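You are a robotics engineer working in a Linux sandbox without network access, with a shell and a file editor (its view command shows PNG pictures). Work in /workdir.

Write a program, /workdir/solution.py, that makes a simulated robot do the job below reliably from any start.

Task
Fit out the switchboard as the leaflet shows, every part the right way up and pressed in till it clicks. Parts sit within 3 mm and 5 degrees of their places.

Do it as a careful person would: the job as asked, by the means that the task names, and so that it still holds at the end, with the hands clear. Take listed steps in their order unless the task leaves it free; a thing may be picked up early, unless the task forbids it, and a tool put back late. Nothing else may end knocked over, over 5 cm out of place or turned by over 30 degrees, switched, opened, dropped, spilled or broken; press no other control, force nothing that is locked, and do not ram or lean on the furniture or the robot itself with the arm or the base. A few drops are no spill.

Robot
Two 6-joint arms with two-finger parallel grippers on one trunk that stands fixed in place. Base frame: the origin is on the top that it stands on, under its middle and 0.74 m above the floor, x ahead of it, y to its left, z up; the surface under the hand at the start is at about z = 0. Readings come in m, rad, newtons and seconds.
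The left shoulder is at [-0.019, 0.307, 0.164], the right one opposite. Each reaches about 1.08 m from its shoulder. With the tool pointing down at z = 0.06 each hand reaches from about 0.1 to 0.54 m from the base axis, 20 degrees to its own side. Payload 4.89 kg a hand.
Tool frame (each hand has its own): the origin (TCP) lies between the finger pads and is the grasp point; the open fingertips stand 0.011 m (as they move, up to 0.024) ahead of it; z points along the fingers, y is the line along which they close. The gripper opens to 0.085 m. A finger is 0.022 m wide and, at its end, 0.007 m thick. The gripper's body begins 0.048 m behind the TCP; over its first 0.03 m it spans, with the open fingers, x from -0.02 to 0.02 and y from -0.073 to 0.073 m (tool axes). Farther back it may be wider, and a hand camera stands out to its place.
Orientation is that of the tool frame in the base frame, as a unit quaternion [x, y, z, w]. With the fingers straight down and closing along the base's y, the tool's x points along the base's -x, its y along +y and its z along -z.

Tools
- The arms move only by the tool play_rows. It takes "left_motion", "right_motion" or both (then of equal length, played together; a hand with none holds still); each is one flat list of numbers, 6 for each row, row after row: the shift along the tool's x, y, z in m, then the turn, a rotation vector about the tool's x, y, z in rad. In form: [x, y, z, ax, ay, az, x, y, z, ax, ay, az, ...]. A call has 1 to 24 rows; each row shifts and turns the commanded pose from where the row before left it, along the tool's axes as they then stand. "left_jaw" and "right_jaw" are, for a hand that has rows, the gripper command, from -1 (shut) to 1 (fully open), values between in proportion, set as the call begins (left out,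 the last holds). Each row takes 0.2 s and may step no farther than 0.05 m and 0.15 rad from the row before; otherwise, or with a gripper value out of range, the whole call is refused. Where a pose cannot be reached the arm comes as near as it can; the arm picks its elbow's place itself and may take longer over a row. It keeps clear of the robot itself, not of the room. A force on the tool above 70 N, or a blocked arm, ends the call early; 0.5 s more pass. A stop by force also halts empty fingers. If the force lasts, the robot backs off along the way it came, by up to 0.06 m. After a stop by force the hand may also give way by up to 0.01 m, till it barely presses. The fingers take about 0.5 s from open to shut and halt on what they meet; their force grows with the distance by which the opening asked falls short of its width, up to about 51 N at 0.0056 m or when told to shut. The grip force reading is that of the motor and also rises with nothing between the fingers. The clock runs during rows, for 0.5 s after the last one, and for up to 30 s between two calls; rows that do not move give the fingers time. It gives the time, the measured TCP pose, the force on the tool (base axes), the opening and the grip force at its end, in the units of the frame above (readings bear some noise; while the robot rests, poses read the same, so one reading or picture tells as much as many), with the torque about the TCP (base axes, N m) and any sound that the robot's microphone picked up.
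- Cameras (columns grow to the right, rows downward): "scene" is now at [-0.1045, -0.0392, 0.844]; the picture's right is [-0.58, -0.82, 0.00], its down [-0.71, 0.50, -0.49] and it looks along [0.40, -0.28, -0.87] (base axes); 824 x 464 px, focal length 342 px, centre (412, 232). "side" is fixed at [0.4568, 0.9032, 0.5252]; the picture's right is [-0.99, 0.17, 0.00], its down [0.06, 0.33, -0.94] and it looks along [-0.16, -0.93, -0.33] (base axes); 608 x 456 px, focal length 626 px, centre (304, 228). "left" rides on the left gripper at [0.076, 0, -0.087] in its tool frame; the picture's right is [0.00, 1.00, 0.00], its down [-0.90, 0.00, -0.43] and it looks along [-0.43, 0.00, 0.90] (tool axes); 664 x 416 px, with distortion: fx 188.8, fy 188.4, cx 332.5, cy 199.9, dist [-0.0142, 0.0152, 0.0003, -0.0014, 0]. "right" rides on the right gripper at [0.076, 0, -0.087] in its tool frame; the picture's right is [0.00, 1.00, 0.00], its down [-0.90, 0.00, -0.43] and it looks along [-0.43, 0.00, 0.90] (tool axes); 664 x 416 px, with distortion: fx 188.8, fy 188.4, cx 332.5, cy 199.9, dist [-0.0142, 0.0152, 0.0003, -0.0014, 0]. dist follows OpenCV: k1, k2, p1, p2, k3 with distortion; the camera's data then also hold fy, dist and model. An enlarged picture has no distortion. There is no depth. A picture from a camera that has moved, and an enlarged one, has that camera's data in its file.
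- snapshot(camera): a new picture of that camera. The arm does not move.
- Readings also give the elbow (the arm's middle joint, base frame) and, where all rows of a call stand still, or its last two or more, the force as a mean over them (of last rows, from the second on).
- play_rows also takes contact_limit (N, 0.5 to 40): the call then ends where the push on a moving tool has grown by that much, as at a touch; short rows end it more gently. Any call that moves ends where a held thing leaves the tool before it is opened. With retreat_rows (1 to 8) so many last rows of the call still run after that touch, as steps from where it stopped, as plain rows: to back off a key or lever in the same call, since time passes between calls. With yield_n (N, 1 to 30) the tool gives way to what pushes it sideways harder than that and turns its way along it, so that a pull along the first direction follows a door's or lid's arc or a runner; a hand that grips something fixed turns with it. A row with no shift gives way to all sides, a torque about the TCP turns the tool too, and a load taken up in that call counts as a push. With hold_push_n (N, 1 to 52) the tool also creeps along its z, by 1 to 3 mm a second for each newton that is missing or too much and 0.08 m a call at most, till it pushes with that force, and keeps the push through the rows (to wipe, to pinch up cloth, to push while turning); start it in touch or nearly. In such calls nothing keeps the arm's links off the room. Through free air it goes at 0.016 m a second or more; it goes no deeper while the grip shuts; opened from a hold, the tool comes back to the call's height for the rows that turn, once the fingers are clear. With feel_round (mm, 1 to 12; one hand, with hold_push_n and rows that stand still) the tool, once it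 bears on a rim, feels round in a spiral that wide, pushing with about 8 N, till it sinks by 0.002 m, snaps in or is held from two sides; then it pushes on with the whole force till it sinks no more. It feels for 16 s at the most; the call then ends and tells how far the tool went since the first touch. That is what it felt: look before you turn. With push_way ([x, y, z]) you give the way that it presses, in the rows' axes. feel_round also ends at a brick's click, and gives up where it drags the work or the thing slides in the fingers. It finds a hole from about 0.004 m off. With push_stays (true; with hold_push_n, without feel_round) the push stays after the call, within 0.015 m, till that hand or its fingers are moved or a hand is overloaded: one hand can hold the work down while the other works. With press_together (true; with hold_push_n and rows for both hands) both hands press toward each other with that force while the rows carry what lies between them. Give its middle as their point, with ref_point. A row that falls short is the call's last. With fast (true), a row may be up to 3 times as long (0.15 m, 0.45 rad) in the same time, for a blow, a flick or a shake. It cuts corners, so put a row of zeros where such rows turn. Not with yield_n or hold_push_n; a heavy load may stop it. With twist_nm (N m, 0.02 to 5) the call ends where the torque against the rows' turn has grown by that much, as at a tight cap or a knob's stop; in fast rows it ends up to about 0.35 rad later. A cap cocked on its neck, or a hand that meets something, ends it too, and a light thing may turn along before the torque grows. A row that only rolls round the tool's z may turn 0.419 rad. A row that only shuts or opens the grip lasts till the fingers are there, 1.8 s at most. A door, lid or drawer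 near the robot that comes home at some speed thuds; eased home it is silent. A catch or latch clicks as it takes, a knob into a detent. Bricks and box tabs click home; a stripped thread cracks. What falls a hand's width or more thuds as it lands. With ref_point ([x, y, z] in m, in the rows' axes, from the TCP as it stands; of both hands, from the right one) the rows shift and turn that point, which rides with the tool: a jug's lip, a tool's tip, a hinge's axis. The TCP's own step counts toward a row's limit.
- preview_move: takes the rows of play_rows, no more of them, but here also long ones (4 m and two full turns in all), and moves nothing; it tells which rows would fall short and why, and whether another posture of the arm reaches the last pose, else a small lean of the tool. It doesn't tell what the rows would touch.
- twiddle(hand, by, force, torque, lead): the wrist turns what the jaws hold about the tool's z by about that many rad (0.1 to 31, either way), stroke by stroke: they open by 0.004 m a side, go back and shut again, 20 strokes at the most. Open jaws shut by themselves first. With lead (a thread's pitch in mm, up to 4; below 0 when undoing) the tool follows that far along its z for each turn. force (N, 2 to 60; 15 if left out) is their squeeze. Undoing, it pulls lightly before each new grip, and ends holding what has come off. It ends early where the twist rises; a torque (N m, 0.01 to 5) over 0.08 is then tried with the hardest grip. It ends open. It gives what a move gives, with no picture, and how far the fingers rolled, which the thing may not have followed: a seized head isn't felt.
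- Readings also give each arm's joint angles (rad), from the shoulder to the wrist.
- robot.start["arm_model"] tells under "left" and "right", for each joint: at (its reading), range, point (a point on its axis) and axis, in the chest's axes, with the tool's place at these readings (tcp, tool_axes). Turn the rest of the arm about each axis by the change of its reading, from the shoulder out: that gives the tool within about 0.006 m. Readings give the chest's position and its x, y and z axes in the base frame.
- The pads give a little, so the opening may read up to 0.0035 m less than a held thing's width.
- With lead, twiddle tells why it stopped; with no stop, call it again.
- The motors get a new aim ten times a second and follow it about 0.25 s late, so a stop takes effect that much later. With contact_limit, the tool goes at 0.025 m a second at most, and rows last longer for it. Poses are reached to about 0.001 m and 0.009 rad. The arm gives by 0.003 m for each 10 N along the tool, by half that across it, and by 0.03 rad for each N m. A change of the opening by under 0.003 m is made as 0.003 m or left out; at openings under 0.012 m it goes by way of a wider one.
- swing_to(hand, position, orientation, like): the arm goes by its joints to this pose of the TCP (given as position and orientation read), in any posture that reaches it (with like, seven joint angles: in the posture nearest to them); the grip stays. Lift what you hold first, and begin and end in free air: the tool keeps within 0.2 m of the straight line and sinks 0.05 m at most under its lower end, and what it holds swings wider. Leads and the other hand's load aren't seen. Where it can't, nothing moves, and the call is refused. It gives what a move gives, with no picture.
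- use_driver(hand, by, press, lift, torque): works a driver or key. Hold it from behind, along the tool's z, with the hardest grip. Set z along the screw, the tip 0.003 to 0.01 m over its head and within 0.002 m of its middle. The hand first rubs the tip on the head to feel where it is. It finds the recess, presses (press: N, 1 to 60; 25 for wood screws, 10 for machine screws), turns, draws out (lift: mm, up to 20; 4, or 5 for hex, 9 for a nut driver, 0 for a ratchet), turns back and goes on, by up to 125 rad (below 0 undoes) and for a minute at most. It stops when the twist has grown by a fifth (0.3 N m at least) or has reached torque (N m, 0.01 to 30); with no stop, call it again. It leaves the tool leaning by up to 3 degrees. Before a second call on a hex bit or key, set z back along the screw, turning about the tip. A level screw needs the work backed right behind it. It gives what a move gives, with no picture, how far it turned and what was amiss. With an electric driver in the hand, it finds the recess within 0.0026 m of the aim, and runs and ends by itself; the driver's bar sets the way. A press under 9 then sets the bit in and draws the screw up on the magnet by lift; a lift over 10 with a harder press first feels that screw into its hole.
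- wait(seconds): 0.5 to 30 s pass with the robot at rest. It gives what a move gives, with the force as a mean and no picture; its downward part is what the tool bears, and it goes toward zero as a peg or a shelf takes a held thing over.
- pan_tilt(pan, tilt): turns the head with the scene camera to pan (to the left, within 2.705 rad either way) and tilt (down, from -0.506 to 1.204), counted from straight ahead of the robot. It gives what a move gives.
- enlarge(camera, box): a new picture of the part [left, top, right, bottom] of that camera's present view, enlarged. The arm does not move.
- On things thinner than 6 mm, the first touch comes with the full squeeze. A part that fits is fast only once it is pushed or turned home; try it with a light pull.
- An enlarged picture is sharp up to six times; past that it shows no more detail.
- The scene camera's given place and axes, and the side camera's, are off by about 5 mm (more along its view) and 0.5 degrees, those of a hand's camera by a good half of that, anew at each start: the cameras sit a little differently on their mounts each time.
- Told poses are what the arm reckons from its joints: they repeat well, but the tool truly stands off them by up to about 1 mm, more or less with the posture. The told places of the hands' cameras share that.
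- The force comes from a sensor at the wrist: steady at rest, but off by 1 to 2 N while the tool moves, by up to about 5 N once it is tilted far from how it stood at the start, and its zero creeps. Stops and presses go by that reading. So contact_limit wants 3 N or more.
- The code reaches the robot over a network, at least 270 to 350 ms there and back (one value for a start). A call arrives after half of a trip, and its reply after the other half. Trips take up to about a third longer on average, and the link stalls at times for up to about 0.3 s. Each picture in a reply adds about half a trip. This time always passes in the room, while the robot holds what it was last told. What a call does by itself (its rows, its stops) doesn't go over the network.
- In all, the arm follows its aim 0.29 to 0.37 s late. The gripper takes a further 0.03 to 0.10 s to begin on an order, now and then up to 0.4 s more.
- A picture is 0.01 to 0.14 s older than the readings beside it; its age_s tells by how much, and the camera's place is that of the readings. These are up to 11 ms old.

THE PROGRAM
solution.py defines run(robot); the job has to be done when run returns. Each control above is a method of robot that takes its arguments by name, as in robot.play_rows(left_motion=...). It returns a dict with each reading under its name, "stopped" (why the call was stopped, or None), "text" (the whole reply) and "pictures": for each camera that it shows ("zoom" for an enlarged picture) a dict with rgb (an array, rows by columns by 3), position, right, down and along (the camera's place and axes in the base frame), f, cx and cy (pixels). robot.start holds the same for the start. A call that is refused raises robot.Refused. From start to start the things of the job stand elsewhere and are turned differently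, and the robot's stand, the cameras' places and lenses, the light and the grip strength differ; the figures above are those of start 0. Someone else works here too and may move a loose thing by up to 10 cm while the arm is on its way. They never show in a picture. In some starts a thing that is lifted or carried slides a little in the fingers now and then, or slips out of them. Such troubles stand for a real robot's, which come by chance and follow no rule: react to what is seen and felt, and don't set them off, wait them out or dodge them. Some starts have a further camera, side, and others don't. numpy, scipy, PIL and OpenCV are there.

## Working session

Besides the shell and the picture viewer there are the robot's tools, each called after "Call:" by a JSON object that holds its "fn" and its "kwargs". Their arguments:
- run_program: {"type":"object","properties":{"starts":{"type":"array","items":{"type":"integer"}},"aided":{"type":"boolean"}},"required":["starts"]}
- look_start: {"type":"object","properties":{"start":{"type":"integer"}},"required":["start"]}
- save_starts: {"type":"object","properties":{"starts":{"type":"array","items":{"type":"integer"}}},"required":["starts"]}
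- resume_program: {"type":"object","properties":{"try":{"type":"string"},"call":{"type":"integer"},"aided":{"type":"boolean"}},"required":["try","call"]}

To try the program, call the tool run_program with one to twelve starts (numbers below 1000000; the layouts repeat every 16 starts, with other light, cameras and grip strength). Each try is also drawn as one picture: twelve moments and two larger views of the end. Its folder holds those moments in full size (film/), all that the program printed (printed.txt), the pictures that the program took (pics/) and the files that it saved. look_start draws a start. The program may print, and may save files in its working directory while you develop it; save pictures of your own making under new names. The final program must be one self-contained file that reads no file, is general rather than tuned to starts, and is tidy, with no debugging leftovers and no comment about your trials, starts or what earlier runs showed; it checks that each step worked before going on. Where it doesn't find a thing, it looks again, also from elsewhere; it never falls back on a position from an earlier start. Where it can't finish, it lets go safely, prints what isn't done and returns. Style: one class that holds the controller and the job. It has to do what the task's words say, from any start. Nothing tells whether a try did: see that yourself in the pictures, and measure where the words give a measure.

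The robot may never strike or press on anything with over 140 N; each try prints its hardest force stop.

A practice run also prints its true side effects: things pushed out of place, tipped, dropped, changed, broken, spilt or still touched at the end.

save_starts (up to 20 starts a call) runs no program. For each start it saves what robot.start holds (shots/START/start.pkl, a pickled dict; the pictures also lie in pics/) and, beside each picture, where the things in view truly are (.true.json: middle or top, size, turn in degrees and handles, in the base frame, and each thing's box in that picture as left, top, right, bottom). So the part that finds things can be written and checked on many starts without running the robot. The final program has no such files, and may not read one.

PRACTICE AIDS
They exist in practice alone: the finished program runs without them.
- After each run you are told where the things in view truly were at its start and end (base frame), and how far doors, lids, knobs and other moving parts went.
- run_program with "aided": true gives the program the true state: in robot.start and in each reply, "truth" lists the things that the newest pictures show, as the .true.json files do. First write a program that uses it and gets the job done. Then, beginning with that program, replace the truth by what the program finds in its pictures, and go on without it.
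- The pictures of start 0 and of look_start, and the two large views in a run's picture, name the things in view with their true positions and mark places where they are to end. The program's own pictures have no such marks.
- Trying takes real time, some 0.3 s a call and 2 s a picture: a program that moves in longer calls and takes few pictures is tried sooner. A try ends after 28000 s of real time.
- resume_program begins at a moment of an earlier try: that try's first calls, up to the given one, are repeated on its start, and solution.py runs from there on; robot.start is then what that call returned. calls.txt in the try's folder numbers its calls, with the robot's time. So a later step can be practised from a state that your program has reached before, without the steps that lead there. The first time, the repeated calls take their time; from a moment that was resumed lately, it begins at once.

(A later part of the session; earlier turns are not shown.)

```bash
cd /workdir && cat dev/job.py
```

```text
# ------------------------------------------------------------------ the job

# The box, its board and the plugs' rest, and the wall on the right, in the box's frame.
FIXTURE_BLOCKS = ((0, 0, 279.5, 175.5, 8), (0, REST_Y, 140, 40, REST_TOP), (0, REST_Y, 167.5, 40, 3.3))
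FIXTURES = Record(
    inner=np.array([*KINDS['box'].inner, *[block(*base, 0, top) for *base, top in FIXTURE_BLOCKS]]),
    edges=np.vstack([KINDS['box'].edges, outline(0, 0, 236.6, 136.5, BOX_RIM, inward=True, step=4),
                     uprights(0, 0, 244.6, 144.5, 8, BOX_RIM, 1, 4),
                     *[circle(x, y, 9, 3) for x in (-131, 131) for y in (-80.2, 80.2)],
                     *[outline(*base, z, face, step=4) for *base, top in FIXTURE_BLOCKS for z, face in ((top, 1), (0, -1))]]))
RIGHT_WALL = block(700, 0, 200, 2000, 0, 1000)[None]
ROBOT_FEET = np.eye(4), np.array([block(*ARM_BASE / MM, 170, 170, 0, 220), block(-20, 0, 150, 110, 0, 110)])
FREE_SPOTS = np.array(list(product((0.3, 0.34, 0.38), np.arange(-0.85, 0.06, 0.05))))
GIVE = 0.45 * MM
SWEEPS = ((0.3, np.pi / 2, (-0.88, -0.66, -0.44, -0.22, 0.0)), (0.33, -np.pi / 2, (-0.78, -0.55, -0.33, -0.11)))
LEFT_PARK = (0.35, 0.38, 0.42)
RIGHT_PARK = pointing_down((0.3, -0.15, 0.3), np.pi)
# Heading, lean, offset and height of the hand for the pictures of the box.
BOX_OVERVIEW = (180, 25, (0.03, 0), 0.26)
BOX_CLOSE_UPS = ((270, 0, (0.04, 0.02), 0.2), (180, 25, (0.03, 0), 0.19), (90, 0, (0.04, -0.02), 0.17))
# Plates pass under the arm's shoulder at this height, and go along the rows in a lane further out.
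PLATE_HEIGHT = 0.069
LANE_OFFSET, LANE_HEIGHT = 0.07, 0.085
LEAST_MARGIN = 8 * MM
TRIES = 12
HARDEST_PRESS, HARDEST_GRIPPED_PUSH = 55, 22


def require(condition, trouble):
    if not condition:
        raise RuntimeError(trouble)


class SwitchboardFitter:
    """Fits out the switchboard with the right hand, guided by that hand's camera."""

    def __init__(self, robot):
        self.robot = robot
        self.state = robot.start
        self.chance = np.random.default_rng(0)
        self.drift = np.zeros(3)
        self.aim = self.told_pose()
        self.mount = TOLD_MOUNT
        self.tint = self.box = self.held = self.placed = None
        self.steps, self.fitted, self.things, self.doubted, self.furniture = leaflet(), [], [], [], []
        self.sweeps = self.setbacks = self.latched = 0
        self.snapped = False

    # ---- the job

    def fit_out(self):
        try:
            self.set_up()
            for step in self.steps:
                self.fit(step)
                self.refasten()
        except (RuntimeError, LookupError, self.robot.Refused) as trouble:
            print(f'Giving up: {trouble}.')
        self.withdraw()
        undone = [step.name for step in self.steps[len(self.fitted):]]
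        print('Not fitted: ' + ', '.join(undone) if undone else 'Every part is fitted.')

    def set_up(self):
        """Clear the left hand away, find the box, calibrate the camera on it and find the parts."""
        self.park_left()
        self.move(raised(self.aim, max(0.34 - self.aim[2, 3], 0.01)))
        for _ in range(4):
            try:
                views = self.sweep()
                self.tint = table_tint(views)
                self.calibrate(views)
                self.furniture = [(self.box, RIGHT_WALL), *find_leaflet(views, self.tint)]
                self.take_stock(views)
                return
            except RuntimeError as trouble:
                print(f'Setting up: {trouble}.')
                self.note('TROUBLE', trouble)
        raise LookupError('the box could not be measured')

    def fit(self, step):
        goal = self.box @ rigid(step.shift)
        self.snapped, self.doubted = False, []
        for self.setbacks in range(TRIES):
            self.note('==', len(self.fitted), step.name)
            try:
                if self.setbacks:
                    self.recover(goal)
                if not (self.held or self.placed):
                    self.fetch(step.name, goal)
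                if self.held:
                    self.insert(step, goal)
                self.press_home(step, goal)
                self.fitted.append(step)
                self.save(f'{len(self.fitted):02d}')
                return
            except (RuntimeError, self.robot.Refused) as trouble:
                print(f'{step.name}: {trouble}.')
                self.note('TROUBLE', trouble)
        raise RuntimeError(f'the {step.name} would not go in')

    def refasten(self):
        """If a part was heard to pop loose, press the middle and the last part again till it has snapped back."""
        free = [step for step in self.fitted if not self.shortfall(raised(self.press_pose(step), 2 * MM), 0, 0)]
        middle = min(free, key=lambda step: np.linalg.norm(step.shift[:2]), default=self.fitted[-1])
        for step in (middle, self.fitted[-1], middle):
            if self.latched < len(self.fitted):
                self.snapped = False
                self.press(step, 2 * MM)
        if self.latched < len(self.fitted):
            print(f'With the {self.fitted[-1].name} in its place, one click has not been heard.')
        self.latched = len(self.fitted)

    def recover(self, goal):
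        """Get the hand clear after a mishap, and put down what it can't fit as it holds it."""
        self.play([self.aim], may_stop=True)
        lost = bool(self.held and not self.holds())
        if lost:
            at_seat = self.held.chances > 0 and np.linalg.norm((self.held_pose() - goal)[:2, 3]) < 0.02
            self.held, self.placed, self.things = None, self.held if at_seat else None, []
        if not self.held:
            self.play([self.aim], max(self.state['right_opening'] + 4 * MM, 0.02), may_stop=True)
        plate = self.held and self.held.kind.family == 'plate'
        height = PLATE_HEIGHT - self.held_pose()[2, 3] if plate else self.travel_height(self.aim) - self.aim[2, 3]
        self.shift((max(height, 0) + 0.05 * lost) * EZ, may_stop=True)
        if self.held:
            self.held.chances -= 1
            if self.held.chances <= 0:
                self.put_aside()

    def withdraw(self):
        """Put down what is still held and take the hand away."""
        try:
            if self.held and self.holds():
                self.put_aside()
            self.travel(RIGHT_PARK)
        except (RuntimeError, self.robot.Refused) as trouble:
            print(f'While withdrawing: {trouble}.')
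            if self.held:
                self.shift((0, 0, -self.aim[2, 3]), 4 * MM, may_stop=True, contact_limit=5)
                self.play([self.aim], self.held.grip.opening, may_stop=True)
            self.shift((0, 0, 0.08), may_stop=True)

    # ---- moving

    def told_pose(self, hand='right'):
        turn = Rotation.from_quat(self.state[hand + '_orientation']).as_rotvec()
        return rigid(self.state[hand + '_position'] + self.drift, turn)

    def held_pose(self):
        return self.aim @ self.held.pose

    def holds(self):
        return self.state['right_opening'] > self.held.grip.width / 2

    def play(self, poses, opening=None, may_stop=False, **options):
        """Take the right hand through these poses. Tells whether it got there, where a stop is allowed."""
        if opening is not None:
            options['right_jaw'] = float(np.clip(2 * opening / FULL_OPENING - 1, -1, 1))
        for first in range(0, len(poses), 24):
            batch, load = poses[first:first + 24], np.linalg.norm(self.state['right_ft_force'])
            self.state = self.robot.play_rows(right_motion=rows_between([self.aim, *batch]), **options)
            heard = self.state['text'].partition('heard')[2]
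            self.snapped |= 'snap' in heard
            self.latched += heard.count('snap') - heard.count('pop')
            told, stopped = self.told_pose(), self.state['stopped'] or ''
            miss = twist(inverse(batch[-1]) @ told)
            self.note('play', len(batch), options, 'miss', miss * 1e3, 'F', self.state['right_ft_force'], 'open', self.state['right_opening'], self.state['text'].split('head pan')[-1].partition('\n')[2].replace('\n', ' | '))
            give = max(load, np.linalg.norm(self.state['right_ft_force'])) * GIVE
            self.aim = batch[-1]
            if stopped or np.linalg.norm(miss[:3]) > 3 * MM + give or np.linalg.norm(miss[3:]) > 0.025 + 5 * give:
                self.note('TEXT', stopped, '|', self.state['text'].split('time')[0][:300])
                self.aim = told
                if "row's line" in stopped:
                    nearest = min(batch, key=lambda pose: np.linalg.norm(pose[:3, 3] - told[:3, 3]))
                    self.aim = rigid(told[:3, 3] - nearest[:3, 3]) @ nearest
                require(may_stop, 'the hand was stopped' if stopped else 'the hand fell short')
                return False
        return True

    def shift(self, way, stride=0.045, **options):
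        return self.play(straight(self.aim, rigid(way) @ self.aim, stride), **options)

    def move(self, target, **options):
        return self.play(straight(self.aim, target), **options)

    def route_to(self, target):
        """A route over everything on the table that the arm can follow to a pose, or None."""
        for margin in (0.02, 0.04, 0.07):
            way = route(self.aim, target, self.travel_height(target), margin)
            some = way[::-int(np.ceil(len(way) / 24))][::-1]
            text = self.robot.preview_move(right_motion=rows_between([self.aim, *some]))['text']
            if 'short' not in text:
                return way
            self.note('preview', margin, len(some), text[:250])
        return None

    def travel(self, target, opening=None):
        for may_stop in (True, False):
            way = self.route_to(target) or route(self.aim, target, self.travel_height(target), 0.07)
            if self.play(way, opening, may_stop):
                break
            require(not self.state['stopped'], 'the hand was stopped on its way')

    def travel_height(self, target):
        """The height at which the hand, and what it holds, clears everything on the table."""
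        points = hand_points(FULL_OPENING / 2)
        if self.held:
            points = np.vstack([points, surroundings(self.held.kind, self.held.pose, 0)])
        hang = -min((points @ pose[2, :3]).min() for pose in (self.aim, target))
        tops = [step.shift[2] + step.kind.size[2] for step in self.fitted]
        tops += [bounds(thing)[1][0, 5] for thing in self.things]
        if self.placed:
            step = self.steps[len(self.fitted)]
            tops.append(step.shift[2] + step.kind.size[2] + step.catch)
        return max([0.07] + tops) + hang + 0.012

    def park_left(self):
        start = self.told_pose('left')
        up = raised(start, LEFT_PARK[2] - start[2, 3])
        poses = [start, *straight(start, up), *straight(up, rigid(LEFT_PARK - up[:3, 3]) @ up)]
        for first in range(0, len(poses) - 1, 24):
            self.state = self.robot.play_rows(left_motion=rows_between(poses[first:first + 25]))

    # ---- looking

    def look(self, points=None):
        """An enlarged picture from the hand camera that holds these points, or all that lies ahead."""
        box = (166, 15, 498, 223)
        if points is not None:
            pixels = project(Record(pose=self.aim @ self.mount, f=188.8, centre=(332, 200)), points)
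            low, high = np.maximum(pixels.min(0), (90, 0)), np.minimum(pixels.max(0), (574, 330))
            half = np.array([1.6, 1]) * max((high - low)[0] / 3.2, (high - low)[1] / 2, 40)
            middle = np.clip((low + high) / 2, half, (664, 416) - half)
            box = np.r_[middle - half, middle + half]
        picture = self.robot.enlarge(camera='right', box=[int(round(side)) for side in box])['pictures']['zoom']
        axes = Rotation.from_matrix(np.c_[picture['right'], picture['down'], picture['along']])
        tool = rigid(picture['position'], axes.as_rotvec()) @ inverse(TOLD_MOUNT)
        tool[:3, 3] = (tool[:3, 3] + self.state['right_position']) / 2 + self.drift
        if np.linalg.norm(twist(inverse(self.aim) @ tool)[3:]) > 0.012:
            self.aim = tool
        self.aim = rigid(tool[:3, 3] - self.aim[:3, 3]) @ self.aim
        return Record(image=cv2.GaussianBlur(picture['rgb'].astype(np.float32), (0, 0), 0.8), f=picture['f'],
                      centre=np.array([picture['cx'], picture['cy']]), tool=tool, pose=tool @ self.mount,
                      solids=[(tool, finger_boxes(self.state['right_opening']))])

    def sweep(self):
        """Pictures of the whole work area, each time from somewhere else."""
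        x, heading, line = SWEEPS[self.sweeps % 2]
        jitter = self.chance.uniform(-0.03, 0.03, 3) * (self.sweeps > 1)
        self.sweeps += 1
        views = []
        for y in line if self.aim[1, 3] < ARM_BASE[1] else line[::-1]:
            self.travel(pointing_down(jitter + (x, y, 0.3), heading), FULL_OPENING)
            views.append(self.look())
            self.show('sweep', views[-1])
        return views

    def calibrate(self, views):
        """Find the box in the views, look at it from all round, and fit it and the camera's mount to that."""
        def spot(views):
            boxes = [thing for thing in find_things(views, self.tint, ['box', 'cover plate']) if thing.name == 'box']
            require(boxes, 'the box is not to be seen')
            return boxes[0].pose @ flat(0, 0, 0, np.pi * (boxes[0].pose[0, 1] < 0))

        def look(box, heading, lean, offset, height, margin=0.025):
            self.travel(pointing_down((*(box[:2, 3] + offset), height), np.radians(heading), np.radians(lean)))
            return self.look(surroundings(KINDS['box'], box, margin))

        close = [look(spot(views), *BOX_OVERVIEW, 0.09)]
        box = spot(close)
        close += [look(box, *stand) for stand in BOX_CLOSE_UPS]
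        fit = solve_mount(close, box)
        self.note('mount', twist(inverse(TOLD_MOUNT) @ fit.mount) * 1e3, 'box', twist(fit.box) * 1e3, fit.support)
        for view in close: self.show('box', view, (KINDS['box'], fit.box))
        require(fit.support > 0.4, 'the pictures of the box do not agree')
        self.mount, self.box = fit.mount, fit.box
        for view in views:
            view.pose = view.tool @ self.mount

    def missing(self):
        """The names of the parts that are neither fitted nor known to lie anywhere."""
        names = [step.name for step in self.steps[len(self.fitted):]]
        for thing in self.things:
            names.remove(thing.name)
        return names

    def take_stock(self, views):
        """Find the parts that stand on the table, and the plugs that stand in their rest."""
        self.things = []
        board = [(self.box, block(0, 0, 244, 144, 0, 66)[None])]
        for thing in find_things(views, self.tint, self.missing(), board):
            kind, turn = KINDS[thing.name], yaw_of(inverse(thing.pose) @ self.box)
            if kind.turns == 1:
< truncated lines 296-486 >
...gap)
            for thing in things:
                grasp = thing.pose @ grip.pose
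                margin = min(column_margin(grasp), column_margin(place))
                turn = winding(grasp, place)
                if gap > 0.015 or margin < LEAST_MARGIN or turn > np.pi and KINDS[thing.name].family == 'plate':
                    continue
                if not self.shortfall(grasp, grip.opening, 2 * MM, thing):
                    cost = self.grasp_cost(grip, margin, grasp, place) + gap / 0.005 + turn / 4
                    options.append(Record(thing=thing, grip=grip, spot=None, poses=(grasp, place), cost=cost))
        return sorted(options, key=lambda option: option.cost)

    def staging_options(self, things):
        """Ways to take one of the things and put it on a free spot within easy reach, the best first."""
        grips = self.grips_on(things[0])
        for way in resting_ways(things[0]):
            takes = []
            for grip in grips:
                lift = max(2.5 * MM - apply(way @ grip.pose, hand_points(grip.opening))[:, 2].min(), 0)
                if lift > 7 * MM or (way @ grip.pose)[2, 2] > -0.3:
                    continue
                grip = altered(grip, pose=inverse(way) @ raised(way @ grip.pose, lift))
                for thing, skew, roll in product(things, (0, 12, -12, 24, -24), (0, 10, -10, 20, -20)):
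                    hold = askew(grip, thing.pose[2, :3], skew, roll)
                    margin = column_margin(thing.pose @ hold.pose)
                    if margin > 0:
                        takes.append((self.grasp_cost(hold, margin, thing.pose @ grip.pose, way @ grip.pose), thing, hold))
            for _, thing, grip in sorted(takes, key=lambda take: take[0])[:400]:
                grasp = thing.pose @ grip.pose
                if not self.shortfall(grasp, grip.opening, 2 * MM, thing):
                    spot = self.free_spot(way, grip.pose, grip.opening, thing.pose, thing)
                    if spot is not None:
                        yield Record(thing=thing, grip=grip, spot=spot, poses=(grasp, spot @ grip.pose))

    def free_spot(self, way, tool, opening, near, without=None):
        """The nearest pose on the free table in which the hand can put down a part that it holds like this."""
        solids = self.obstacles(without)
        spots = sorted(FREE_SPOTS, key=lambda spot: np.linalg.norm(spot - near[:2, 3]))
        spots = [spot for spot in spots if headroom(np.array([(*spot, 0)]), solids, 0.055) > -MM][:16]
        yaws = yaw_of(self.box) + np.radians([0, 45, -45, 90, -90, 135, -135, 180])
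        for yaw, spot in product(yaws if standing(way) else self.chance.permutation(yaws), spots):
            pose = flat(*spot, 0, yaw) @ way
            if column_margin(pose @ tool) > 0.015 and not self.shortfall(pose @ tool, opening, 2 * MM, without):
                return pose
        return None

    def plan(self, name, goal):
        """The best way, of those that the arm can follow, to take a part for fitting it or else for shifting it."""
        for things in self.choices(name):
            family, lists = KINDS[things[0].name].family, []
            if things[0].name == name and (standing(things[0].pose) or family == 'plug'):
                lists.append(self.grip_options(things, goal))
            if family != 'plate':
                lists.append(self.staging_options(things))
            for options in lists:
                for option in islice(options, 25):
                    if all(self.route_to(outward(pose, -4 * MM)) for pose in option.poses):
                        return option
        self.doubted += [thing for thing in self.things if thing.name == name]
        self.things = []
        raise RuntimeError('it lies out of reach')

    # ---- handling

    def fetch(self, name, goal):
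        """Take a part of this kind in a grip that serves to fit it, by way of a free spot if need be."""
        for _ in range(5):
            option = self.plan(name, goal)
            if option.spot is None:
                self.pick(option.thing, option.grip, 3)
                self.sight_held()
                return
            self.note('staging', option.spot[:3, 3] * 1e3, option.spot[:3, 2])
            self.pick(option.thing, option.grip, 0)
            self.set_down(option.spot)
        raise RuntimeError('no grip serves to fit it')

    def pick(self, thing, grip, chances):
        """Take a part, with so many chances to fit it. If that fails, what is known of the table is no longer trusted."""
        self.note('grip', grip.label)
        across = thing.pose[:3, :3] @ grip.across
        self.travel(rigid(0.05 * unit(EZ - across[2] * across)) @ thing.pose @ grip.pose, grip.opening)
        known, self.things = self.things, []
        if standing(thing.pose):
            expected, thing.pose = thing.pose, self.sight_standing(thing)
            if abs(yaw_of(inverse(expected) @ thing.pose)) > 1:
                self.things = known
                raise RuntimeError('it stands another way round')
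        if not standing(thing.pose): self.show('lying', self.look(surroundings(KINDS[thing.name], thing.pose, 20 * MM)), (KINDS[thing.name].all_round, thing.pose))
        self.move(thing.pose @ grip.pose, contact_limit=8)
        self.close_on(thing.name, grip, inverse(grip.pose), thing.pose, chances)
        self.things = [other for other in known if other is not thing]
        self.shift((0, 0, 0.05))

    def close_on(self, name, grip, pose, origin, chances):
        self.play([self.aim], 0)
        require(grip.width - 3 * MM < self.state['right_opening'] < grip.opening - 6 * MM,
                'the fingers did not close on it')
        self.held = Record(name=name, kind=KINDS[name], pose=pose, grip=grip, origin=origin, support=0.68, chances=chances)

    def take_out(self, pose):
        """Take hold again of a part that has not gone into its seat."""
        part = self.placed
        opening = part.grip.width + 4 * MM
        tool = flat(*pose[:3, 3], yaw_of(pose)) @ part.grip.pose
        tool = raised(tool, self.shortfall(tool, opening, 0.7 * MM))
        self.travel(raised(tool, 0.02), opening)
        if not self.move(tool, may_stop=True, contact_limit=6):
            self.shift((0, 0, 2 * MM))
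        known, self.things, self.placed = self.things, [], None
        self.close_on(part.name, part.grip, inverse(self.aim) @ flat(*pose[:3, 3], yaw_of(pose)), part.origin, 3)
        self.things = known

    def let_go(self, clearance):
        """Open the fingers by this much and draw them up past the part's top."""
        opening = self.held.grip.width + clearance
        top = surroundings(self.held.kind, self.held_pose(), 0)[:, 2].max()
        depth = top - apply(self.aim, hand_points(opening))[:, 2].min()
        self.held = None
        self.play([self.aim], opening, may_stop=True)
        self.shift((0, 0, depth + 0.012))

    def put_aside(self):
        """Put the held part down: on a free spot if it is small and stands by itself, or else where it came from."""
        held, spot = self.held, None
        if held.kind.family in ('module', 'knob'):
            spot = self.free_spot(np.eye(4), inverse(held.pose), held.grip.opening, self.aim)
        self.set_down(held.origin if spot is None else spot)

    def set_down(self, spot):
        held = self.held
        self.carry(raised(spot, 0.022))
        self.move(raised(spot, 0.022) @ inverse(held.pose))
        self.shift((0, 0, -0.026), 2 * MM, may_stop=True, contact_limit=4)
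        require(self.holds(), 'it slipped out of the fingers')
        sure = standing(spot) and standing(held.origin)
        self.things = [*self.things, Record(name=held.name, pose=spot)] if sure else []
        self.let_go(9 * MM)

    def carry(self, target):
        """Bring the held part to a pose; a plate goes low, and is watched for tilting on its way."""
        if self.held.kind.family != 'plate':
            self.travel(target @ inverse(self.held.pose))
            return
        start = self.held_pose()
        self.shift(max(PLATE_HEIGHT - start[2, 3], 0) * EZ)
        if np.linalg.norm((target - start)[:2, 3]) > 0.01:
            for end in (start, target):
                lane = flat(self.box[0, 3] + LANE_OFFSET, end[1, 3], LANE_HEIGHT, yaw_of(target))
                self.move(lane @ inverse(self.held.pose), contact_limit=6)
                self.sight_held()
                self.move(lane @ inverse(self.held.pose))
        self.move(raised(target, PLATE_HEIGHT - target[2, 3]) @ inverse(self.held.pose), contact_limit=6)
        self.move(target @ inverse(self.held.pose))

    def align(self, step, goal, hover):
        """Hang the held part at a hover pose, as square to its goal as the step wants; gives its pose there."""
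        pose = self.sight_over(goal)
        for _ in range(6):
            self.depth_left(step, goal)
            if (np.abs(twist(inverse(goal) @ pose)[3:]) < step.squareness).all():
                break
            tool = hover @ inverse(pose) @ self.aim
            self.play([*straight(self.aim, tool @ rigid(turn=(0, 0, 0.03))), tool])
            pose = self.sight_over(goal)
        return pose

    def depth_left(self, step, goal):
        """How far short of its seat the fingers must let go of the held part; one that has slid too far is put aside."""
        tool = goal @ inverse(self.held.pose)
        gap = max(self.shortfall(tool, self.held.grip.width + 4 * MM, 0.7 * MM), 1.5 * MM)
        if gap > step.catch + 2 * MM or column_margin(raised(tool, gap)) < LEAST_MARGIN / 4:
            self.put_aside()
            raise RuntimeError('it has slid too far in the fingers')
        return gap

    def insert(self, step, goal):
        """Lower the held part into its seat as far as the fingers can go, and let go of it."""
        hover = raised(goal, step.hover)
        if step.name == 'grid frame':
            # From right above it would hide the box; measured from beside, it lands a shade beyond its aim.
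            goal, hover = goal @ flat(-0.25 * MM, 0.25 * MM, 0), hover @ flat(-0.07, 0.012, 0)
        self.carry(hover)
        way = (goal - self.align(step, goal, hover))[:3, 3]
        gap = self.depth_left(step, goal)
        self.shift(way * (1, 1, 0))
        floor = self.aim[2, 3] + way[2]

        def lower(force):
            """Tells whether the part has got as deep as it has to."""
            self.shift((0, 0, floor + gap - self.aim[2, 3]), 2 * MM, may_stop=True, contact_limit=force)
            require(self.holds(), 'it slipped out of the fingers')
            self.note('inserted', (self.aim[2, 3] - floor) * 1e3, 'gap', gap * 1e3)
            return self.aim[2, 3] - floor < max(gap + MM, step.catch)

        if not lower(6):
            require(self.state['stopped'] and step.kind.family != 'plate', 'it would not go down')
            self.feel_way_in()
            require(self.aim[2, 3] - floor < max(gap + MM, step.catch), 'it caught on the way in')
        if step.kind.family == 'plug':
            lower(18)
            self.push(floor - 2 * MM, HARDEST_GRIPPED_PUSH)
        self.placed = self.held
        self.let_go(4 * MM)

    def feel_way_in(self):
        """Let the held part, which has caught on a rim, feel round for its opening."""
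        self.play([self.aim] * 2, may_stop=True, hold_push_n=12, feel_round=3, push_way=(-self.aim[2, :3]).tolist())
        self.note('felt')
        self.aim = rigid((self.told_pose() - self.aim)[:3, 3]) @ self.aim
        require(self.holds(), 'it slipped out of the fingers')

    def press_home(self, step, goal):
        """Press a part that was let go at its seat until it snaps in; take it out again if it can't."""
        for attempt in range(6):
            if self.snapped:
                break
            pose = self.sight_loose(step, goal)
            self.require_placed(pose is not None)
            offset = (pose - goal)[:3, 3]
            aside = np.linalg.norm(offset[:2]) > 2.5 * MM
            if attempt > 3 and np.linalg.norm(offset) < 2.5 * MM:
                break
            if offset[2] > step.within_grasp and (aside or attempt > 1 or offset[2] > step.proud):
                self.take_out(pose)
                raise RuntimeError('it did not go home')
            if step.kind.family == 'plate' and offset[2] > 3 * MM:
                self.nudge(apply(pose, step.spot), 0.02 * pose[:3, 2] - offset)
            self.require_placed(self.press(step, max(offset[2], 2 * MM)))
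        else:
            require(self.snapped, 'it did not snap in')
        self.placed = None

    def require_placed(self, found):
        if not found:
            self.placed, self.things = None, []
            raise RuntimeError('it is not at its seat')

    def fingertips_on(self, point):
        """The pose in which the leading edge of the fingertips touches a point."""
        grip = make_grip((0, 0, 0), 270, 16, 0)
        return rigid(point - self.box[:3, 3]) @ self.box @ grip.pose @ rigid((FINGER_WIDTH / 2, 0, 0))

    def press_pose(self, step):
        return self.fingertips_on(apply(self.box, step.shift + step.spot))

    def press(self, step, proud):
        """Press with the fingertips on a part that stands proud of its seat; tells whether they met it."""
        touch = self.press_pose(step)
        self.travel(raised(touch, 0.035), step.straddle)
        self.move(raised(touch, proud + 2 * MM), may_stop=True, contact_limit=15)
        force = self.push(touch[2, 3] - 5 * MM, HARDEST_PRESS)
        self.shift((0, 0, 0.035), may_stop=True)
        return self.snapped or force > 5

    def push(self, floor, hardest):
        """Push harder and harder, till something snaps in or the hand sinks to a height; ease off and give the force."""
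        while not self.snapped and self.state['right_ft_force'][2] < hardest and self.told_pose()[2, 3] > floor:
            # The arm gives most along the tool, so a leaning tool pushes plumb if it is sent partly that way.
            way = self.aim[:3, 2] * (self.state['right_ft_force'][2] > 5) - EZ
            if not self.shift(3.9 * MM * unit(way), MM, may_stop=True):
                break
        self.note('pressed', (self.told_pose()[2, 3] - floor) * 1e3, self.state['right_ft_force'], self.snapped)
        force = self.state['right_ft_force'][2]
        self.shift((self.told_pose() - self.aim)[:3, 3], may_stop=True)
        return force

    def nudge(self, point, way):
        """Drag a plate that rests on a rim this way, with the fingertips laid lightly on a point of it."""
        way = way * (1, 1, 0)
        self.note('nudge', way * 1e3)
        self.travel(raised(self.fingertips_on(point), 0.02), 0)
        self.move(raised(self.fingertips_on(point), 3 * MM), may_stop=True, contact_limit=4)
        self.shift((0, 0, -0.008), MM, may_stop=True, contact_limit=4)
        self.shift(way + 0.7 * MM * unit(way) - MM * EZ, MM, may_stop=True)
        self.shift((0, 0, 0.035))
```

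```bash
cd /workdir && sed -n 292,490p dev/job.py
```

```text
        board = [(self.box, block(0, 0, 244, 144, 0, 66)[None])]
        for thing in find_things(views, self.tint, self.missing(), board):
            kind, turn = KINDS[thing.name], yaw_of(inverse(thing.pose) @ self.box)
            if kind.turns == 1:
                thing.pose = thing.pose @ flat(0, 0, 0, turn - wrap(turn, np.pi) * (kind.family == 'plate'))
            place = apply(inverse(self.box), thing.pose[:3, 3]) / MM
            doubts = sum(np.linalg.norm((other.pose - thing.pose)[:2, 3]) < 0.015 for other in self.doubted)
            if kind.family == 'plate' or doubts < 2 and (kind.family != 'plug' or abs(place[1] - REST_Y) < 10):
                self.things.append(thing)
        for thing in self.things: self.note('found', thing.name, thing.pose[:3, 3] * 1e3, round(np.degrees(yaw_of(thing.pose))), round(thing.merit, 2))
        self.note('stock', len(self.things), self.missing())

    def known_scene(self):
        """The edges that the known things account for, and the solids behind which nothing is sought."""
        plates = [thing for thing in self.things if KINDS[thing.name].family == 'plate']
        return Record(box=self.box,
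                      models=[(FIXTURES, self.box), (assembly(self.fitted), self.box),
                              *[(KINDS[plate.name], plate.pose) for plate in plates]],
                      solids=[ROBOT_FEET, *self.furniture,
                              *[bounds(thing) for thing in self.things if KINDS[thing.name].family != 'plate']])

    def hunt(self, views):
        """Look closely at whatever is odd in the views, for missing parts that have fallen over."""
        self.save(f'hunt{self.calls:04d}')
        doubts = [thing.pose[:3, 3] + 0.015 * EZ for thing in self.doubted[-1:]]
        for point in doubts + odd_spots(views, self.known_scene(), 0.045):
            names = [name for name in dict.fromkeys(self.missing()) if KINDS[name].family != 'plate'][:3]
            if not names:
                return
            close = list(islice(self.views_round(point), 3))
            if len(close) < 2:
                continue
            scene = self.known_scene()
            fits = {name: fit_fallen(close, scene, KINDS[name], point) for name in names}
            name = max(names, key=lambda name: fits[name].length)
            fit = fits[name]
            if fit.length > 0:
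                again = fit_fallen(close, scene, KINDS[name], apply(fit.pose, KINDS[name].size * EZ / 2))
                fit = max(fit, again, key=lambda fit: fit.length)
            self.note('odd', point * 1e3, 0, name, fit.pose[:3, 3] * 1e3, fit.pose[:3, 2], round(fit.share, 2), round(fit.length * 1e3))
            for view in close: self.show('odd', view, (KINDS[name].all_round, fit.pose))
            if fit.share > LEAST_SHARE:
                self.things.append(Record(name=name, pose=fit.pose))

    def look_for(self, name):
        """Look the table over, twice if a part is missing, and then hunt for that."""
        views = self.sweep()
        self.take_stock(views)
        for _ in range(2):
            if self.missing():
                views += self.sweep()
                self.take_stock(views)
            if self.missing():
                self.hunt(views)
            if any(thing.name == name for thing in self.things):
                return
        raise LookupError(f'no {name} is to be seen')

    def choices(self, name):
        """Groups of parts to take one of next: what lies on the switchboard, then this kind fallen over, then standing."""
        if all(thing.name != name for thing in self.things):
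            self.look_for(name)
        groups = [[thing] for thing in self.things if on_switchboard(self.box, thing.pose[:3, 3])]
        groups += [[thing] for thing in self.things if thing.name == name and not standing(thing.pose)]
        groups += [[thing for thing in self.things if thing.name == name and standing(thing.pose)]]
        return [group for group in groups if group]

    def anchor(self, view, solids=()):
        """Shift a view, and the hand's reckoned place, so that the switchboard lies where it is known to."""
        board = assembly(self.fitted)
        moves = move_grid(*[(way, 2.4 * MM, 0.4 * MM) for way in (SHIFT_X, SHIFT_Y, SHIFT_Z)])
        starts = [self.box, *search_poses(view, board, self.box, solids, moves, most=2)]
        fit = max((refine_pose([view], board, start, [1 * MM] * 3 + [1e-4] * 3, solids, (1.1, 0.8, 0.6, 0.4), self.box)
                   for start in starts), key=lambda fit: fit.support)
        drift = np.clip(self.drift + (self.box - fit.pose)[:3, 3] * (fit.support > 0.35), -3 * MM, 3 * MM)
        back, self.drift = rigid(drift - self.drift), drift
        self.note('anchor', back[:3, 3] * 1e3, drift * 1e3, round(fit.support, 2), round(fit.count))
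        view.pose, view.tool, self.aim = back @ view.pose, back @ view.tool, back @ self.aim
        view.solids = [(back @ pose, boxes) for pose, boxes in view.solids]

    def views_round(self, point):
        """Pictures that look down on a point from different sides."""
        for heading, lean in ((90, 0), (180, 25), (270, 0), (135, 45), (225, 45), (180, 5)):
            pose = pointing_down((0, 0, 0), np.radians(heading), np.radians(lean))
            camera = pose @ self.mount
            pose[:3, 3] = point - camera[:3, 3] - 0.33 * camera[:3, 2]
            while arm_margin(pose) < 0.04 and np.linalg.norm(pose[:2, 3] - ARM_BASE) < 0.45:
                pose = outward(pose, 0.01)
            way = not self.shortfall(pose, FULL_OPENING, 0.02) and self.route_to(pose)
            if way:
                self.play(way, FULL_OPENING)
                yield self.look(point + box_corners((-0.08, -0.08, -0.02), (0.08, 0.08, 0.02)))

    def sight_held(self, *others):
        """Measure how the held part lies in the fingers, in a picture that also shows its other poses."""
        held = self.held
        require(self.holds(), 'it slipped out of the fingers')

        def look():
            poses = (self.held_pose(), *others)
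            return self.look(np.vstack([surroundings(held.kind, pose, 20 * MM) for pose in poses]))

        view = look()
        fit = fit_held([view], held)
        if fit.support < held.support - 0.08:
            self.note('doubt', round(fit.support, 2))
            self.shift((0.008, 0.008, 0.012))
            aside = look()
            self.show('aside', aside)
            self.shift((-0.008, -0.008, -0.012))
            view = look()
            fit = fit_held([view, aside], held, widely=True)
        self.note('held', twist(held.grip.pose @ fit.pose) * 1e3, round(fit.support, 2), round(fit.count))
        if not others: self.show('held', view, (held.kind, view.tool @ fit.pose))
        require(fit.support > 0.35, 'it is not seen to lie well in the fingers')
        held.pose, held.support = fit.pose, fit.support
        return view

    def sight_over(self, goal):
        """Where the held part is, by a picture that shows it together with the switchboard."""
        view = self.sight_held(goal)
        self.anchor(view, [(view.tool @ self.held.pose, self.held.kind.inner)])
        self.show('align', view, (self.held.kind, view.tool @ self.held.pose), (assembly(self.fitted), self.box))
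        self.note('at', twist(inverse(goal) @ view.tool @ self.held.pose) * 1e3)
        return view.tool @ self.held.pose

    def sight_loose(self, step, goal):
        """The pose of a part that was let go at its seat, or None if it is not there."""
        tool = goal @ self.placed.grip.pose
        self.travel(raised(tool, self.travel_height(tool) - tool[2, 3]), FULL_OPENING)
        view = self.look(surroundings(step.kind, goal, 25 * MM))
        self.anchor(view, [(goal, step.kind.inner)])
        board = [(self.box, assembly(self.fitted).inner)]
        fits = [refine_pose([view], step.kind, goal @ start, [1.5 * MM] * 2 + [3 * MM] + [0.03] * 3, board,
                            (2, 1.5, 1, 0.7, 0.5)) for start in loose_poses(step)]
        fit = max(fits, key=lambda fit: fit.support - (fit.pose - goal)[2, 3] / 0.2)
        self.show('loose', view, (step.kind, fit.pose))
        self.note('loose', twist(inverse(goal) @ fit.pose) * 1e3, np.array([f.support for f in fits]), evidence(view, step.kind, fit))
        return fit.pose if evidence(view, step.kind, fit) > LEAST_EVIDENCE else None

    def sight_standing(self, thing):
        """The pose of a part on the table that is still about where it was seen, the way round that it shows."""
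        kind = KINDS[thing.name]
        view = self.look(surroundings(kind, thing.pose, 20 * MM))
        fits = [fit_level([view], kind, thing.pose @ flat(0, 0, 0, 2 * np.pi * way / kind.turns), 6 * MM, 0.08,
                          lift=1.2 * MM) for way in range(kind.turns)]
        rates = [evidence(view, kind, fit) - 0.1 * (way > 0) for way, fit in enumerate(fits)]
        self.note('pick', thing.name, twist(inverse(thing.pose) @ fits[0].pose) * 1e3, fits[0].support, np.array(rates))
        self.show('pick', view, (kind, fits[0].pose))
        if max(rates) < LEAST_EVIDENCE:
            self.doubted.append(thing)
            raise RuntimeError('it no longer lies where it was seen')
        return fits[np.argmax(rates)].pose

    # ---- planning

    def obstacles(self, without=None):
        solids = [(self.box, FIXTURES.inner), *self.furniture] + [bounds(thing) for thing in self.things if thing is not without]
        for step in self.fitted:
            seated = Record(name=step.name, pose=self.box @ rigid(step.shift))
            solids.append(bounds(seated) if step.kind.family == 'plate' else (seated.pose, step.kind.inner))
        return solids

    def shortfall(self, tool, opening, margin, without=None, depth=1):
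        """How far above this pose the hand, as far back as this depth, has to stay to keep clear of everything."""
        points = hand_points(opening)
        return max(0, margin - headroom(apply(tool, points[points[:, 2] > -depth]), self.obstacles(without), margin))

    def grips_on(self, thing):
        """The grips that suit the way a part lies."""
        if standing(thing.pose):
            return grips_for(thing.name)
        grips = []
        for grip in grips_all_round(thing.name):
            grasp = thing.pose @ grip.pose
            if grasp[2, 2] < -0.35 and abs(grasp[2, 1]) < 0.65:
                lift = self.shortfall(grasp, grip.opening, 2.1 * MM, thing, depth=0.015)
                if lift < 7 * MM:
                    grips.append(altered(grip, pose=inverse(thing.pose) @ raised(grasp, lift), cost=grip.cost + lift / (3 * MM)))
        return grips

    def grasp_cost(self, grip, margin, *tools):
        """What speaks against a grip; after a setback chance has a say, so that another one is tried."""
        return (grip.cost + max(slant(tool) for tool in tools) + (max(0, 0.018 - margin) / 0.0032) ** 2
                + self.setbacks * self.chance.random())

    def grip_options(self, things, goal):
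        """Ways to take one of the things that also serve to fit it, the best first."""
        options = []
        for grip in self.grips_on(things[0]):
            place = goal @ grip.pose
            if place[2, 2] > -0.4 or arm_margin(place) < 0:
                continue
            gap = self.shortfall(place, grip.width + 4 * MM, 0.7 * MM)
            place = raised(place, gap)
            for thing in things:
                grasp = thing.pose @ grip.pose
                margin = min(column_margin(grasp), column_margin(place))
                turn = winding(grasp, place)
```

```bash
cd /workdir && cat dev/paths.py
```

```text
# ------------------------------------------------------- the arm and its hand

ARM_BASE = np.array([0.06, -0.42])
CAMERA_TILT = np.radians(25.5)
TOLD_MOUNT = np.array([[0, -np.cos(CAMERA_TILT), -np.sin(CAMERA_TILT), 0.0765], [1, 0, 0, 0],
                       [0, -np.sin(CAMERA_TILT), np.cos(CAMERA_TILT), -0.0874], [0, 0, 0, 1]])
FULL_OPENING = 0.085
FINGER_WIDTH = 0.022
CLEAR_RADIUS = 0.27
CAMERA_BOX = (0.04, -0.03, -0.125, 0.1, 0.03, -0.075)
WRIST_BOX = (-0.042, -0.042, -0.29, 0.042, 0.042, -0.14)
# Balls on the hand (middle, radius) that the robot keeps off the axes of its upper arm and its base.
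HAND_BALLS = np.array([(0, 0, -0.097, 0.157), (0.071, 0, -0.108, 0.116), (0, 0.027, 0, 0.108), (0, -0.027, 0, 0.108)])


def pointing_down(position, heading, lean=0.0):
    """A tool pose with its camera toward the heading; a positive lean raises the camera."""
    return flat(*position, heading) @ rigid(turn=(np.pi, 0, 0)) @ rigid(turn=(0, lean, 0))


def raised(pose, height):
    return rigid((0, 0, height)) @ pose


def outward(pose, distance):
    """The pose shifted away from the arm's base."""
    return rigid(distance * unit(np.r_[pose[:2, 3] - ARM_BASE, 0])) @ pose


def tip_reach(opening):
    """How far ahead of the TCP the fingertips stand at this opening."""
    return 0.011 + 0.057 * (np.sqrt(1 - (opening / 0.114 - 0.103) ** 2) - 0.767)


def finger_boxes(opening):
    """The fingers and the gripper's body in the tool frame."""
    gap, tip = opening / 2, tip_reach(opening)
    boxes = [(-0.04, -0.045, -0.14, 0.04, 0.045, -0.06), (-0.02, -0.072, -0.1, 0.02, 0.072, -0.05)]
    for side in (1, -1):
        for half, thick, front, back in ((0.011, 0.0075, 0, 0.018), (0.012, 0.015, 0.018, 0.041),
                                         (0.016, 0.031, 0.041, 0.075)):
            near, far = sorted((side * gap, side * (gap + thick)))
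            boxes.append((-half, near, tip - back, half, far, tip - front))
    return np.array(boxes)


def straight(start, end, stride=0.045, swing=0.14):
    """Poses along a straight move, without its start."""
    shift, turn = end[:3, 3] - start[:3, 3], twist(inverse(start) @ end)[3:]
    count = int(np.ceil(max(np.linalg.norm(shift) / stride, np.linalg.norm(turn) / swing, 1)))
    return [rigid(shift * share) @ start @ rigid(turn=turn * share) for share in np.arange(1, count + 1) / count]


def bearing(points):
    return np.arctan2(points[..., 1] - ARM_BASE[1], points[..., 0] - ARM_BASE[0])


def shoulder_angle(wrist):
    return bearing(wrist) - np.arcsin(min(1, 0.134 / np.linalg.norm(wrist[:2] - ARM_BASE)))


def attitude(pose):
    """A tool's lean, and its heading from its bearing, counted so that the last joint never wraps."""
    axis = np.cross(-EZ, pose[:3, 2])
    lean = unit(axis) * np.arctan2(np.linalg.norm(axis), -pose[2, 2])
    wrist = pose[:3, 3] - 0.242 * pose[:3, 2]
    shoulder = shoulder_angle(wrist)
    heading = shoulder + (yaw_of(rigid(turn=-lean) @ pose) - shoulder) % (2 * np.pi)
    return np.r_[lean, heading - bearing(pose[:3, 3])]


def winding(start, end):
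    """How far the hand turns about the vertical between two poses."""
    return abs(attitude(end)[3] + bearing(end[:3, 3]) - attitude(start)[3] - bearing(start[:3, 3]))


def detour(start, end, margin):
    """Poses from one pose to another that keep the arm a margin from folding up, without the start."""
    shares = np.linspace(0, 1, 200)[:, None]
    points = (1 - shares) * start[:3, 3] + shares * end[:3, 3]
    ring = ARM_BASE[0] + np.sqrt(np.maximum(CLEAR_RADIUS ** 2 - (points[:, 1] - ARM_BASE[1]) ** 2, 0))
    ramp = np.minimum(shares, 1 - shares)[:, 0] * np.linalg.norm(end[:2, 3] - start[:2, 3])
    points[:, 0] += np.clip(ring - points[:, 0], 0, 2 * ramp)
    angles = (1 - shares) * attitude(start) + shares * attitude(end)
    angles[:, 3] += bearing(points)
    steps = np.maximum(np.linalg.norm(np.diff(points, axis=0), axis=1) / 0.044,
                       np.linalg.norm(np.diff(angles, axis=0), axis=1) / 0.135)
    covered = np.r_[0, np.cumsum(steps + 1e-9)]
    marks = np.linspace(0, covered[-1], int(covered[-1]) + 2)[1:]
    states = np.array([np.interp(marks, covered, column) for column in np.c_[points, angles].T]).T
    poses = [rigid(state[:3], state[3:6]) @ pointing_down((0, 0, 0), state[6]) for state in states]
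    for index in range(len(poses) - 1):
        for _ in range(int(2 * margin / 0.005) + 4):
            if arm_margin(poses[index]) > margin:
                break
            poses[index] = outward(poses[index], 0.005)
    return [pose for before, after in zip([start] + poses, poses) for pose in straight(before, after, 0.049, 0.149)]


def route(start, end, height, margin):
    """Poses that rise to a height, cross over and come down on the end pose."""
    up, over = (raised(pose, max(0, height - pose[2, 3])) for pose in (start, end))
    return ((straight(start, up) if up[2, 3] > start[2, 3] else []) + detour(up, over, margin)
            + (straight(over, end) if over[2, 3] > end[2, 3] else []))


def rows_between(poses):
    return [float(number) for before, after in zip(poses, poses[1:]) for number in twist(inverse(before) @ after)]


def arm_margin(pose):
    """How far the arm is, at this tool pose, from folding up, from the table or from its wrist's end stop."""
    shoulder = np.r_[ARM_BASE, 0.163]
    wrist = pose[:3, 3] - 0.242 * pose[:3, 2]
    out, side = flat(0, 0, 0, shoulder_angle(wrist))[:3, :2].T
    link = unit(np.cross(pose[:3, 2], side))
    forearm_end = wrist - 0.1 * link - shoulder
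    span = np.hypot(forearm_end @ out, forearm_end[2])
    slant = np.arctan2(forearm_end @ out, forearm_end[2]) - np.arccos(min(1, (0.027 + span ** 2) / (0.85 * span)))
    upper_arm = np.sin(slant) * out + np.cos(slant) * EZ
    balls = apply(pose, HAND_BALLS[:, :3]) - shoulder
    gaps = [np.linalg.norm(points - np.outer(np.maximum(points @ axis, 0), axis), axis=1) - HAND_BALLS[:, 3]
            for points, axis in ((balls - 0.134 * side, upper_arm), (balls, -EZ))]
    return min(span - 0.154, np.min(gaps), forearm_end[2] + shoulder[2] - 0.11,
               0.2 * (3.05 - np.arccos(np.clip(-pose[:3, 0] @ link, -1, 1))))


def column_margin(pose):
    """The arm's least margin on the way down to a pose."""
    return min(arm_margin(raised(pose, lift)) for lift in np.linspace(0, max(0.125 - pose[2, 3], 0.03), 4))


def hand_points(opening):
    """Points all through the fingers, the gripper and its camera, in the tool frame."""
    clouds = []
    for box in np.vstack([finger_boxes(opening), CAMERA_BOX, WRIST_BOX]):
        step = 3 * MM if box[5] > 0 else 12 * MM if box[5] > -0.1 else 30 * MM
        axes = [np.linspace(low, high, int((high - low) / step) + 2) for low, high in box.reshape(2, 3).T]
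        clouds.append(np.stack(np.meshgrid(*axes), -1).reshape(-1, 3))
    return np.vstack(clouds)


def headroom(points, solids, margin):
    """How far points can sink before they meet the table or one of these level solids."""
    room = points[:, 2].min()
    for pose, boxes in solids:
        local = apply(inverse(pose), points)
        for box in boxes:
            over = ((local[:, :2] > box[:2] - margin) & (local[:, :2] < box[3:5] + margin)).all(1)
            room = min(room, local[over, 2].min(initial=np.inf) - box[5])
    return room


def bounds(thing):
    """The level block that holds a thing, however it lies."""
    along = thing.pose[:2, np.abs(thing.pose[2, :3]).argmin()]
    level = flat(*thing.pose[:2, 3], 0, np.arctan2(along[1], along[0]))
    corners = surroundings(KINDS[thing.name], inverse(level) @ thing.pose, 0)
    return level, np.r_[corners.min(0), corners.max(0)][None]


def standing(pose):
    return pose[2, 2] > 0.99


def resting_ways(thing):
    """Poses on the table to put a part down in, the best first: upright, or else on one of its sides."""
    kind = KINDS[thing.name]
    turns = [np.zeros(3)] if kind.family != 'plug' else []
    if not standing(thing.pose):
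        turns += [sign * np.pi / 2 * axis for axis in ((EX, EY) if kind.family == 'plug' else (EY, EX)) for sign in (1, -1)]
    for turn in turns:
        corners = surroundings(kind, rigid(turn=turn), 0)
        yield rigid(-np.r_[corners.mean(0)[:2], corners[:, 2].min()], turn)


def slant(tool):
    """What speaks against a leaning hand, twice as much where its camera is on the low side."""
    return (np.degrees(np.arccos(np.clip(-tool[2, 2], -1, 1))) / 20) ** 2 * (2 if tool[2, 0] < 0 else 1)


def make_grip(point, heading, lean, width, beyond=0, cost=0):
    """A way to hold a part: the tool's pose in its frame, with the fingertips so far beyond a point (mm)."""
    point = np.array(point) * MM
    pose = pointing_down(point, np.radians(heading), np.radians(lean))
    pose = pose @ rigid((0, 0, beyond * MM - tip_reach(width * MM)))
    return Record(pose=pose, point=point, across=pose[:3, 1], width=width * MM, opening=(width + 9) * MM, cost=cost,
                  label=(heading, lean, *point[:2] / MM))


def altered(grip, **changes):
    return Record(**{**vars(grip), **changes})


def askew(grip, up, skew, roll):
    """A hold at a slant (degrees) to the part's sides, good enough to shift it."""
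    turn = np.radians(skew * up + roll * np.cross(up, grip.across))
    return altered(grip, pose=rigid(grip.point, turn) @ rigid(-grip.point) @ grip.pose,
                   label=(*grip.label, skew, roll),
                   opening=grip.opening + 0.4 * MM * (abs(skew) + abs(roll)), cost=grip.cost + abs(skew) / 6 + abs(roll) / 3)


def grip_point(kind):
    """Where a knob or a plug is held (mm): the one by its middle, the other near the top of its case."""
    return 0, 0, 8 if kind.family == 'knob' else 0.85 * kind.marks[0].corners[0, 2] / MM - 4.5


def grips_for(name):
    kind = KINDS[name]
    width, length, _ = kind.size / MM
    leans = (0, 8, 16, 24, 32, 40, 48, 56, -8, -16, -24)
    if kind.family == 'module':
        return [grip for lean in leans for way in (0, 180) for grip in (
            make_grip((max(0, 14 - width / 2), 0, 26), way, lean, length, 8),
            make_grip((0, 0, 26), way + 90, lean, width, 2.5, cost=1.5),
            make_grip((0, -12, 26), way + 90, lean, width, 2.5, cost=4))]
    if name == 'grid frame':
        return [make_grip((0, 25, 12), way, lean, UNIT + 1.5, 8) for lean in (0, 8, -8) for way in (90, 270)]
    if name == 'cover plate':
        return [make_grip((UNIT, 0, 9), way, lean, 14, 5 - abs(lean) / 8) for lean in (0, 8, 16, -8) for way in (0, 180)]
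    if kind.family == 'knob':
        return [make_grip(grip_point(kind), way, lean, width, 4) for lean in (0, 8, 16) for way in range(0, 360, 45)]
    return [make_grip(grip_point(kind), way + turn, lean, span, 4)
            for lean in leans for way in (0, 180) for turn, span in ((0, length), (90, width))]


def grips_all_round(name):
    """Ways to hold a small part from any side; a module from below by its body, or else from face to back."""
    kind = KINDS[name]
    width, length, height = kind.size / MM
    for lean in range(-176, 177, 8):
        for way in range(0, 360, 45 if kind.family == 'knob' else 90):
            span = width if way % 180 else length
            if kind.family != 'module':
                yield make_grip(grip_point(kind), way, lean, span, 4)
            elif abs(lean) < 100:
                yield make_grip((0, 0, 26), way, lean, span, 5)
            else:
                yield make_grip((0, 0, 9), way, lean, span - (1.9 if way % 180 else 7), 4)
        for side in (1, -1) * (kind.family == 'module'):
            grip, turn = make_grip((0, 0, 0), 0, lean, height, 4, 2), rigid(kind.size * EZ / 2, side * np.pi / 2 * EX)
            yield altered(grip, pose=turn @ grip.pose, point=turn[:3, 3], across=EZ)


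def box_corners(low, high):
    return np.stack(np.meshgrid(*zip(low, high)), -1).reshape(-1, 3)


def surroundings(kind, pose, margin):
    """The corners of a part's bounds, grown sideways by a margin."""
    half = kind.size[:2] / 2 + margin
    return apply(pose, box_corners((*-half, -PIN_LENGTH * MM * (kind.family == 'plug')), (*half, kind.size[2])))


def solve_mount(views, box):
    """Fit the hand camera's true place on the tool, and the box's pose, to views of the box."""
    kind = KINDS['box']
    spread = np.r_[[3 * MM] * 3, [0.008] * 3, 0.02, 0.02, 0.5 * MM, 0.05, [0.35 * MM] * 3 * len(views)]

    def arrange(state):
        for view, slack in zip(views, state[10:].reshape(-1, 3)):
            view.pose = rigid(slack) @ view.tool @ TOLD_MOUNT @ rigid(state[:3], state[3:6])
        return box @ flat(*state[6:10])

    def residuals(state):
        pose = arrange(state)
        return np.concatenate([state / spread] + [
            edge_errors(view, seen, pose) * seen.scale * np.sqrt(seen.weight) for view, seen in matches])

    state = np.zeros(len(spread))
    moves = move_grid((SHIFT_X, 9 * MM, 0.75 * MM), (SHIFT_Y, 9 * MM, 0.75 * MM), (SHIFT_Z, 6 * MM, 1.5 * MM),
                      (TURN_Z, 0.024, 0.008))
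    poses = [search_pose(view, kind, box, (), moves) for view in views]
    for reach in (1.5, 2.5, 1.2, 0.8):
        matches = [(view, match_edges(view, kind, pose, (), reach * MM)) for view, pose in zip(views, poses)]
        state = least_squares(residuals, state, loss='cauchy', f_scale=0.7, x_scale=spread).x
        poses = [arrange(state)] * len(views)
    support = min(refine_pose([view], kind, poses[0], [1e-5] * 6, reaches=(0.8,)).support for view in views)
    return Record(mount=TOLD_MOUNT @ rigid(state[:3], state[3:6]), box=poses[0], support=support)


def in_hand(view):
    """A view as it stands in the tool's frame."""
    back = inverse(view.tool)
    return Record(**{**vars(view), 'pose': back @ view.pose,
                     'solids': [(back @ pose, boxes) for pose, boxes in view.solids]})


def fit_held(views, held, widely=False):
    """Fit a part's pose in the tool's frame near its last one or, after a slide, widely."""
    views, grip = [in_hand(view) for view in views], held.grip
    axes, pivot = grip.pose[:3, :3].T, apply(grip.pose, (0, 0, tip_reach(grip.width) - 4 * MM))
    closing = np.abs(axes[1]) > 0.7
    spread = np.r_[np.where(closing, 0.6 * MM, 1.5 * MM), np.where(closing, 0.03, 0.012)]
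    near = refine_pose(views, held.kind, held.pose, spread)
    if not widely:
        return near
    step = MM / np.clip(held.kind.size[:2].max() / 2, 0.025, 0.06)
    moves = move_grid(*[(np.r_[axis, 0, 0, 0], extent, MM) for axis, extent in zip(axes, (5 * MM, 0, 6 * MM))],
                      *[(np.r_[np.cross(pivot, axis), axis], extent, step)
                        for axis, extent in zip(axes, (0.08, 0.16, 0.05))])
    fits = [refine_pose(views, held.kind, start, 2 * spread, reaches=(1.6, 1.2, 0.9, 0.6, 0.4, 0.35))
            for view in views for start in search_poses(view, held.kind, held.pose, (), moves, 0.5 * MM, 6)]
    wide = max(fits, key=lambda fit: fit.support)
    return wide if wide.support > near.support + 0.03 else near


def loose_poses(step):
    """How a part may lie over its seat: level at some height or, if it is a plate, with one edge on a rim."""
    poses = [flat(0, 0, height) for height in np.arange(MM, step.catch + 8 * MM, 3 * MM)]
    if step.kind.family == 'plate':
        poses += [rigid((0, 0, abs(lift) / 2 + MM), lift / span * axis)
                  for lift in np.array([5, -5, 10, -10]) * MM for axis, span in zip((EY, EX), step.kind.size)]
    return poses


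def assembly(steps):
    """One edge model of the parts of these steps in their seats, or of the bare box."""
    placed = [(step.kind, step.shift) for step in steps] or [(KINDS['box'], np.zeros(3))]
    return Record(edges=np.vstack([kind.edges + np.r_[shift, np.zeros(12)] for kind, shift in placed]),
                  inner=np.vstack([kind.inner + np.tile(shift, 2) for kind, shift in placed]))
```

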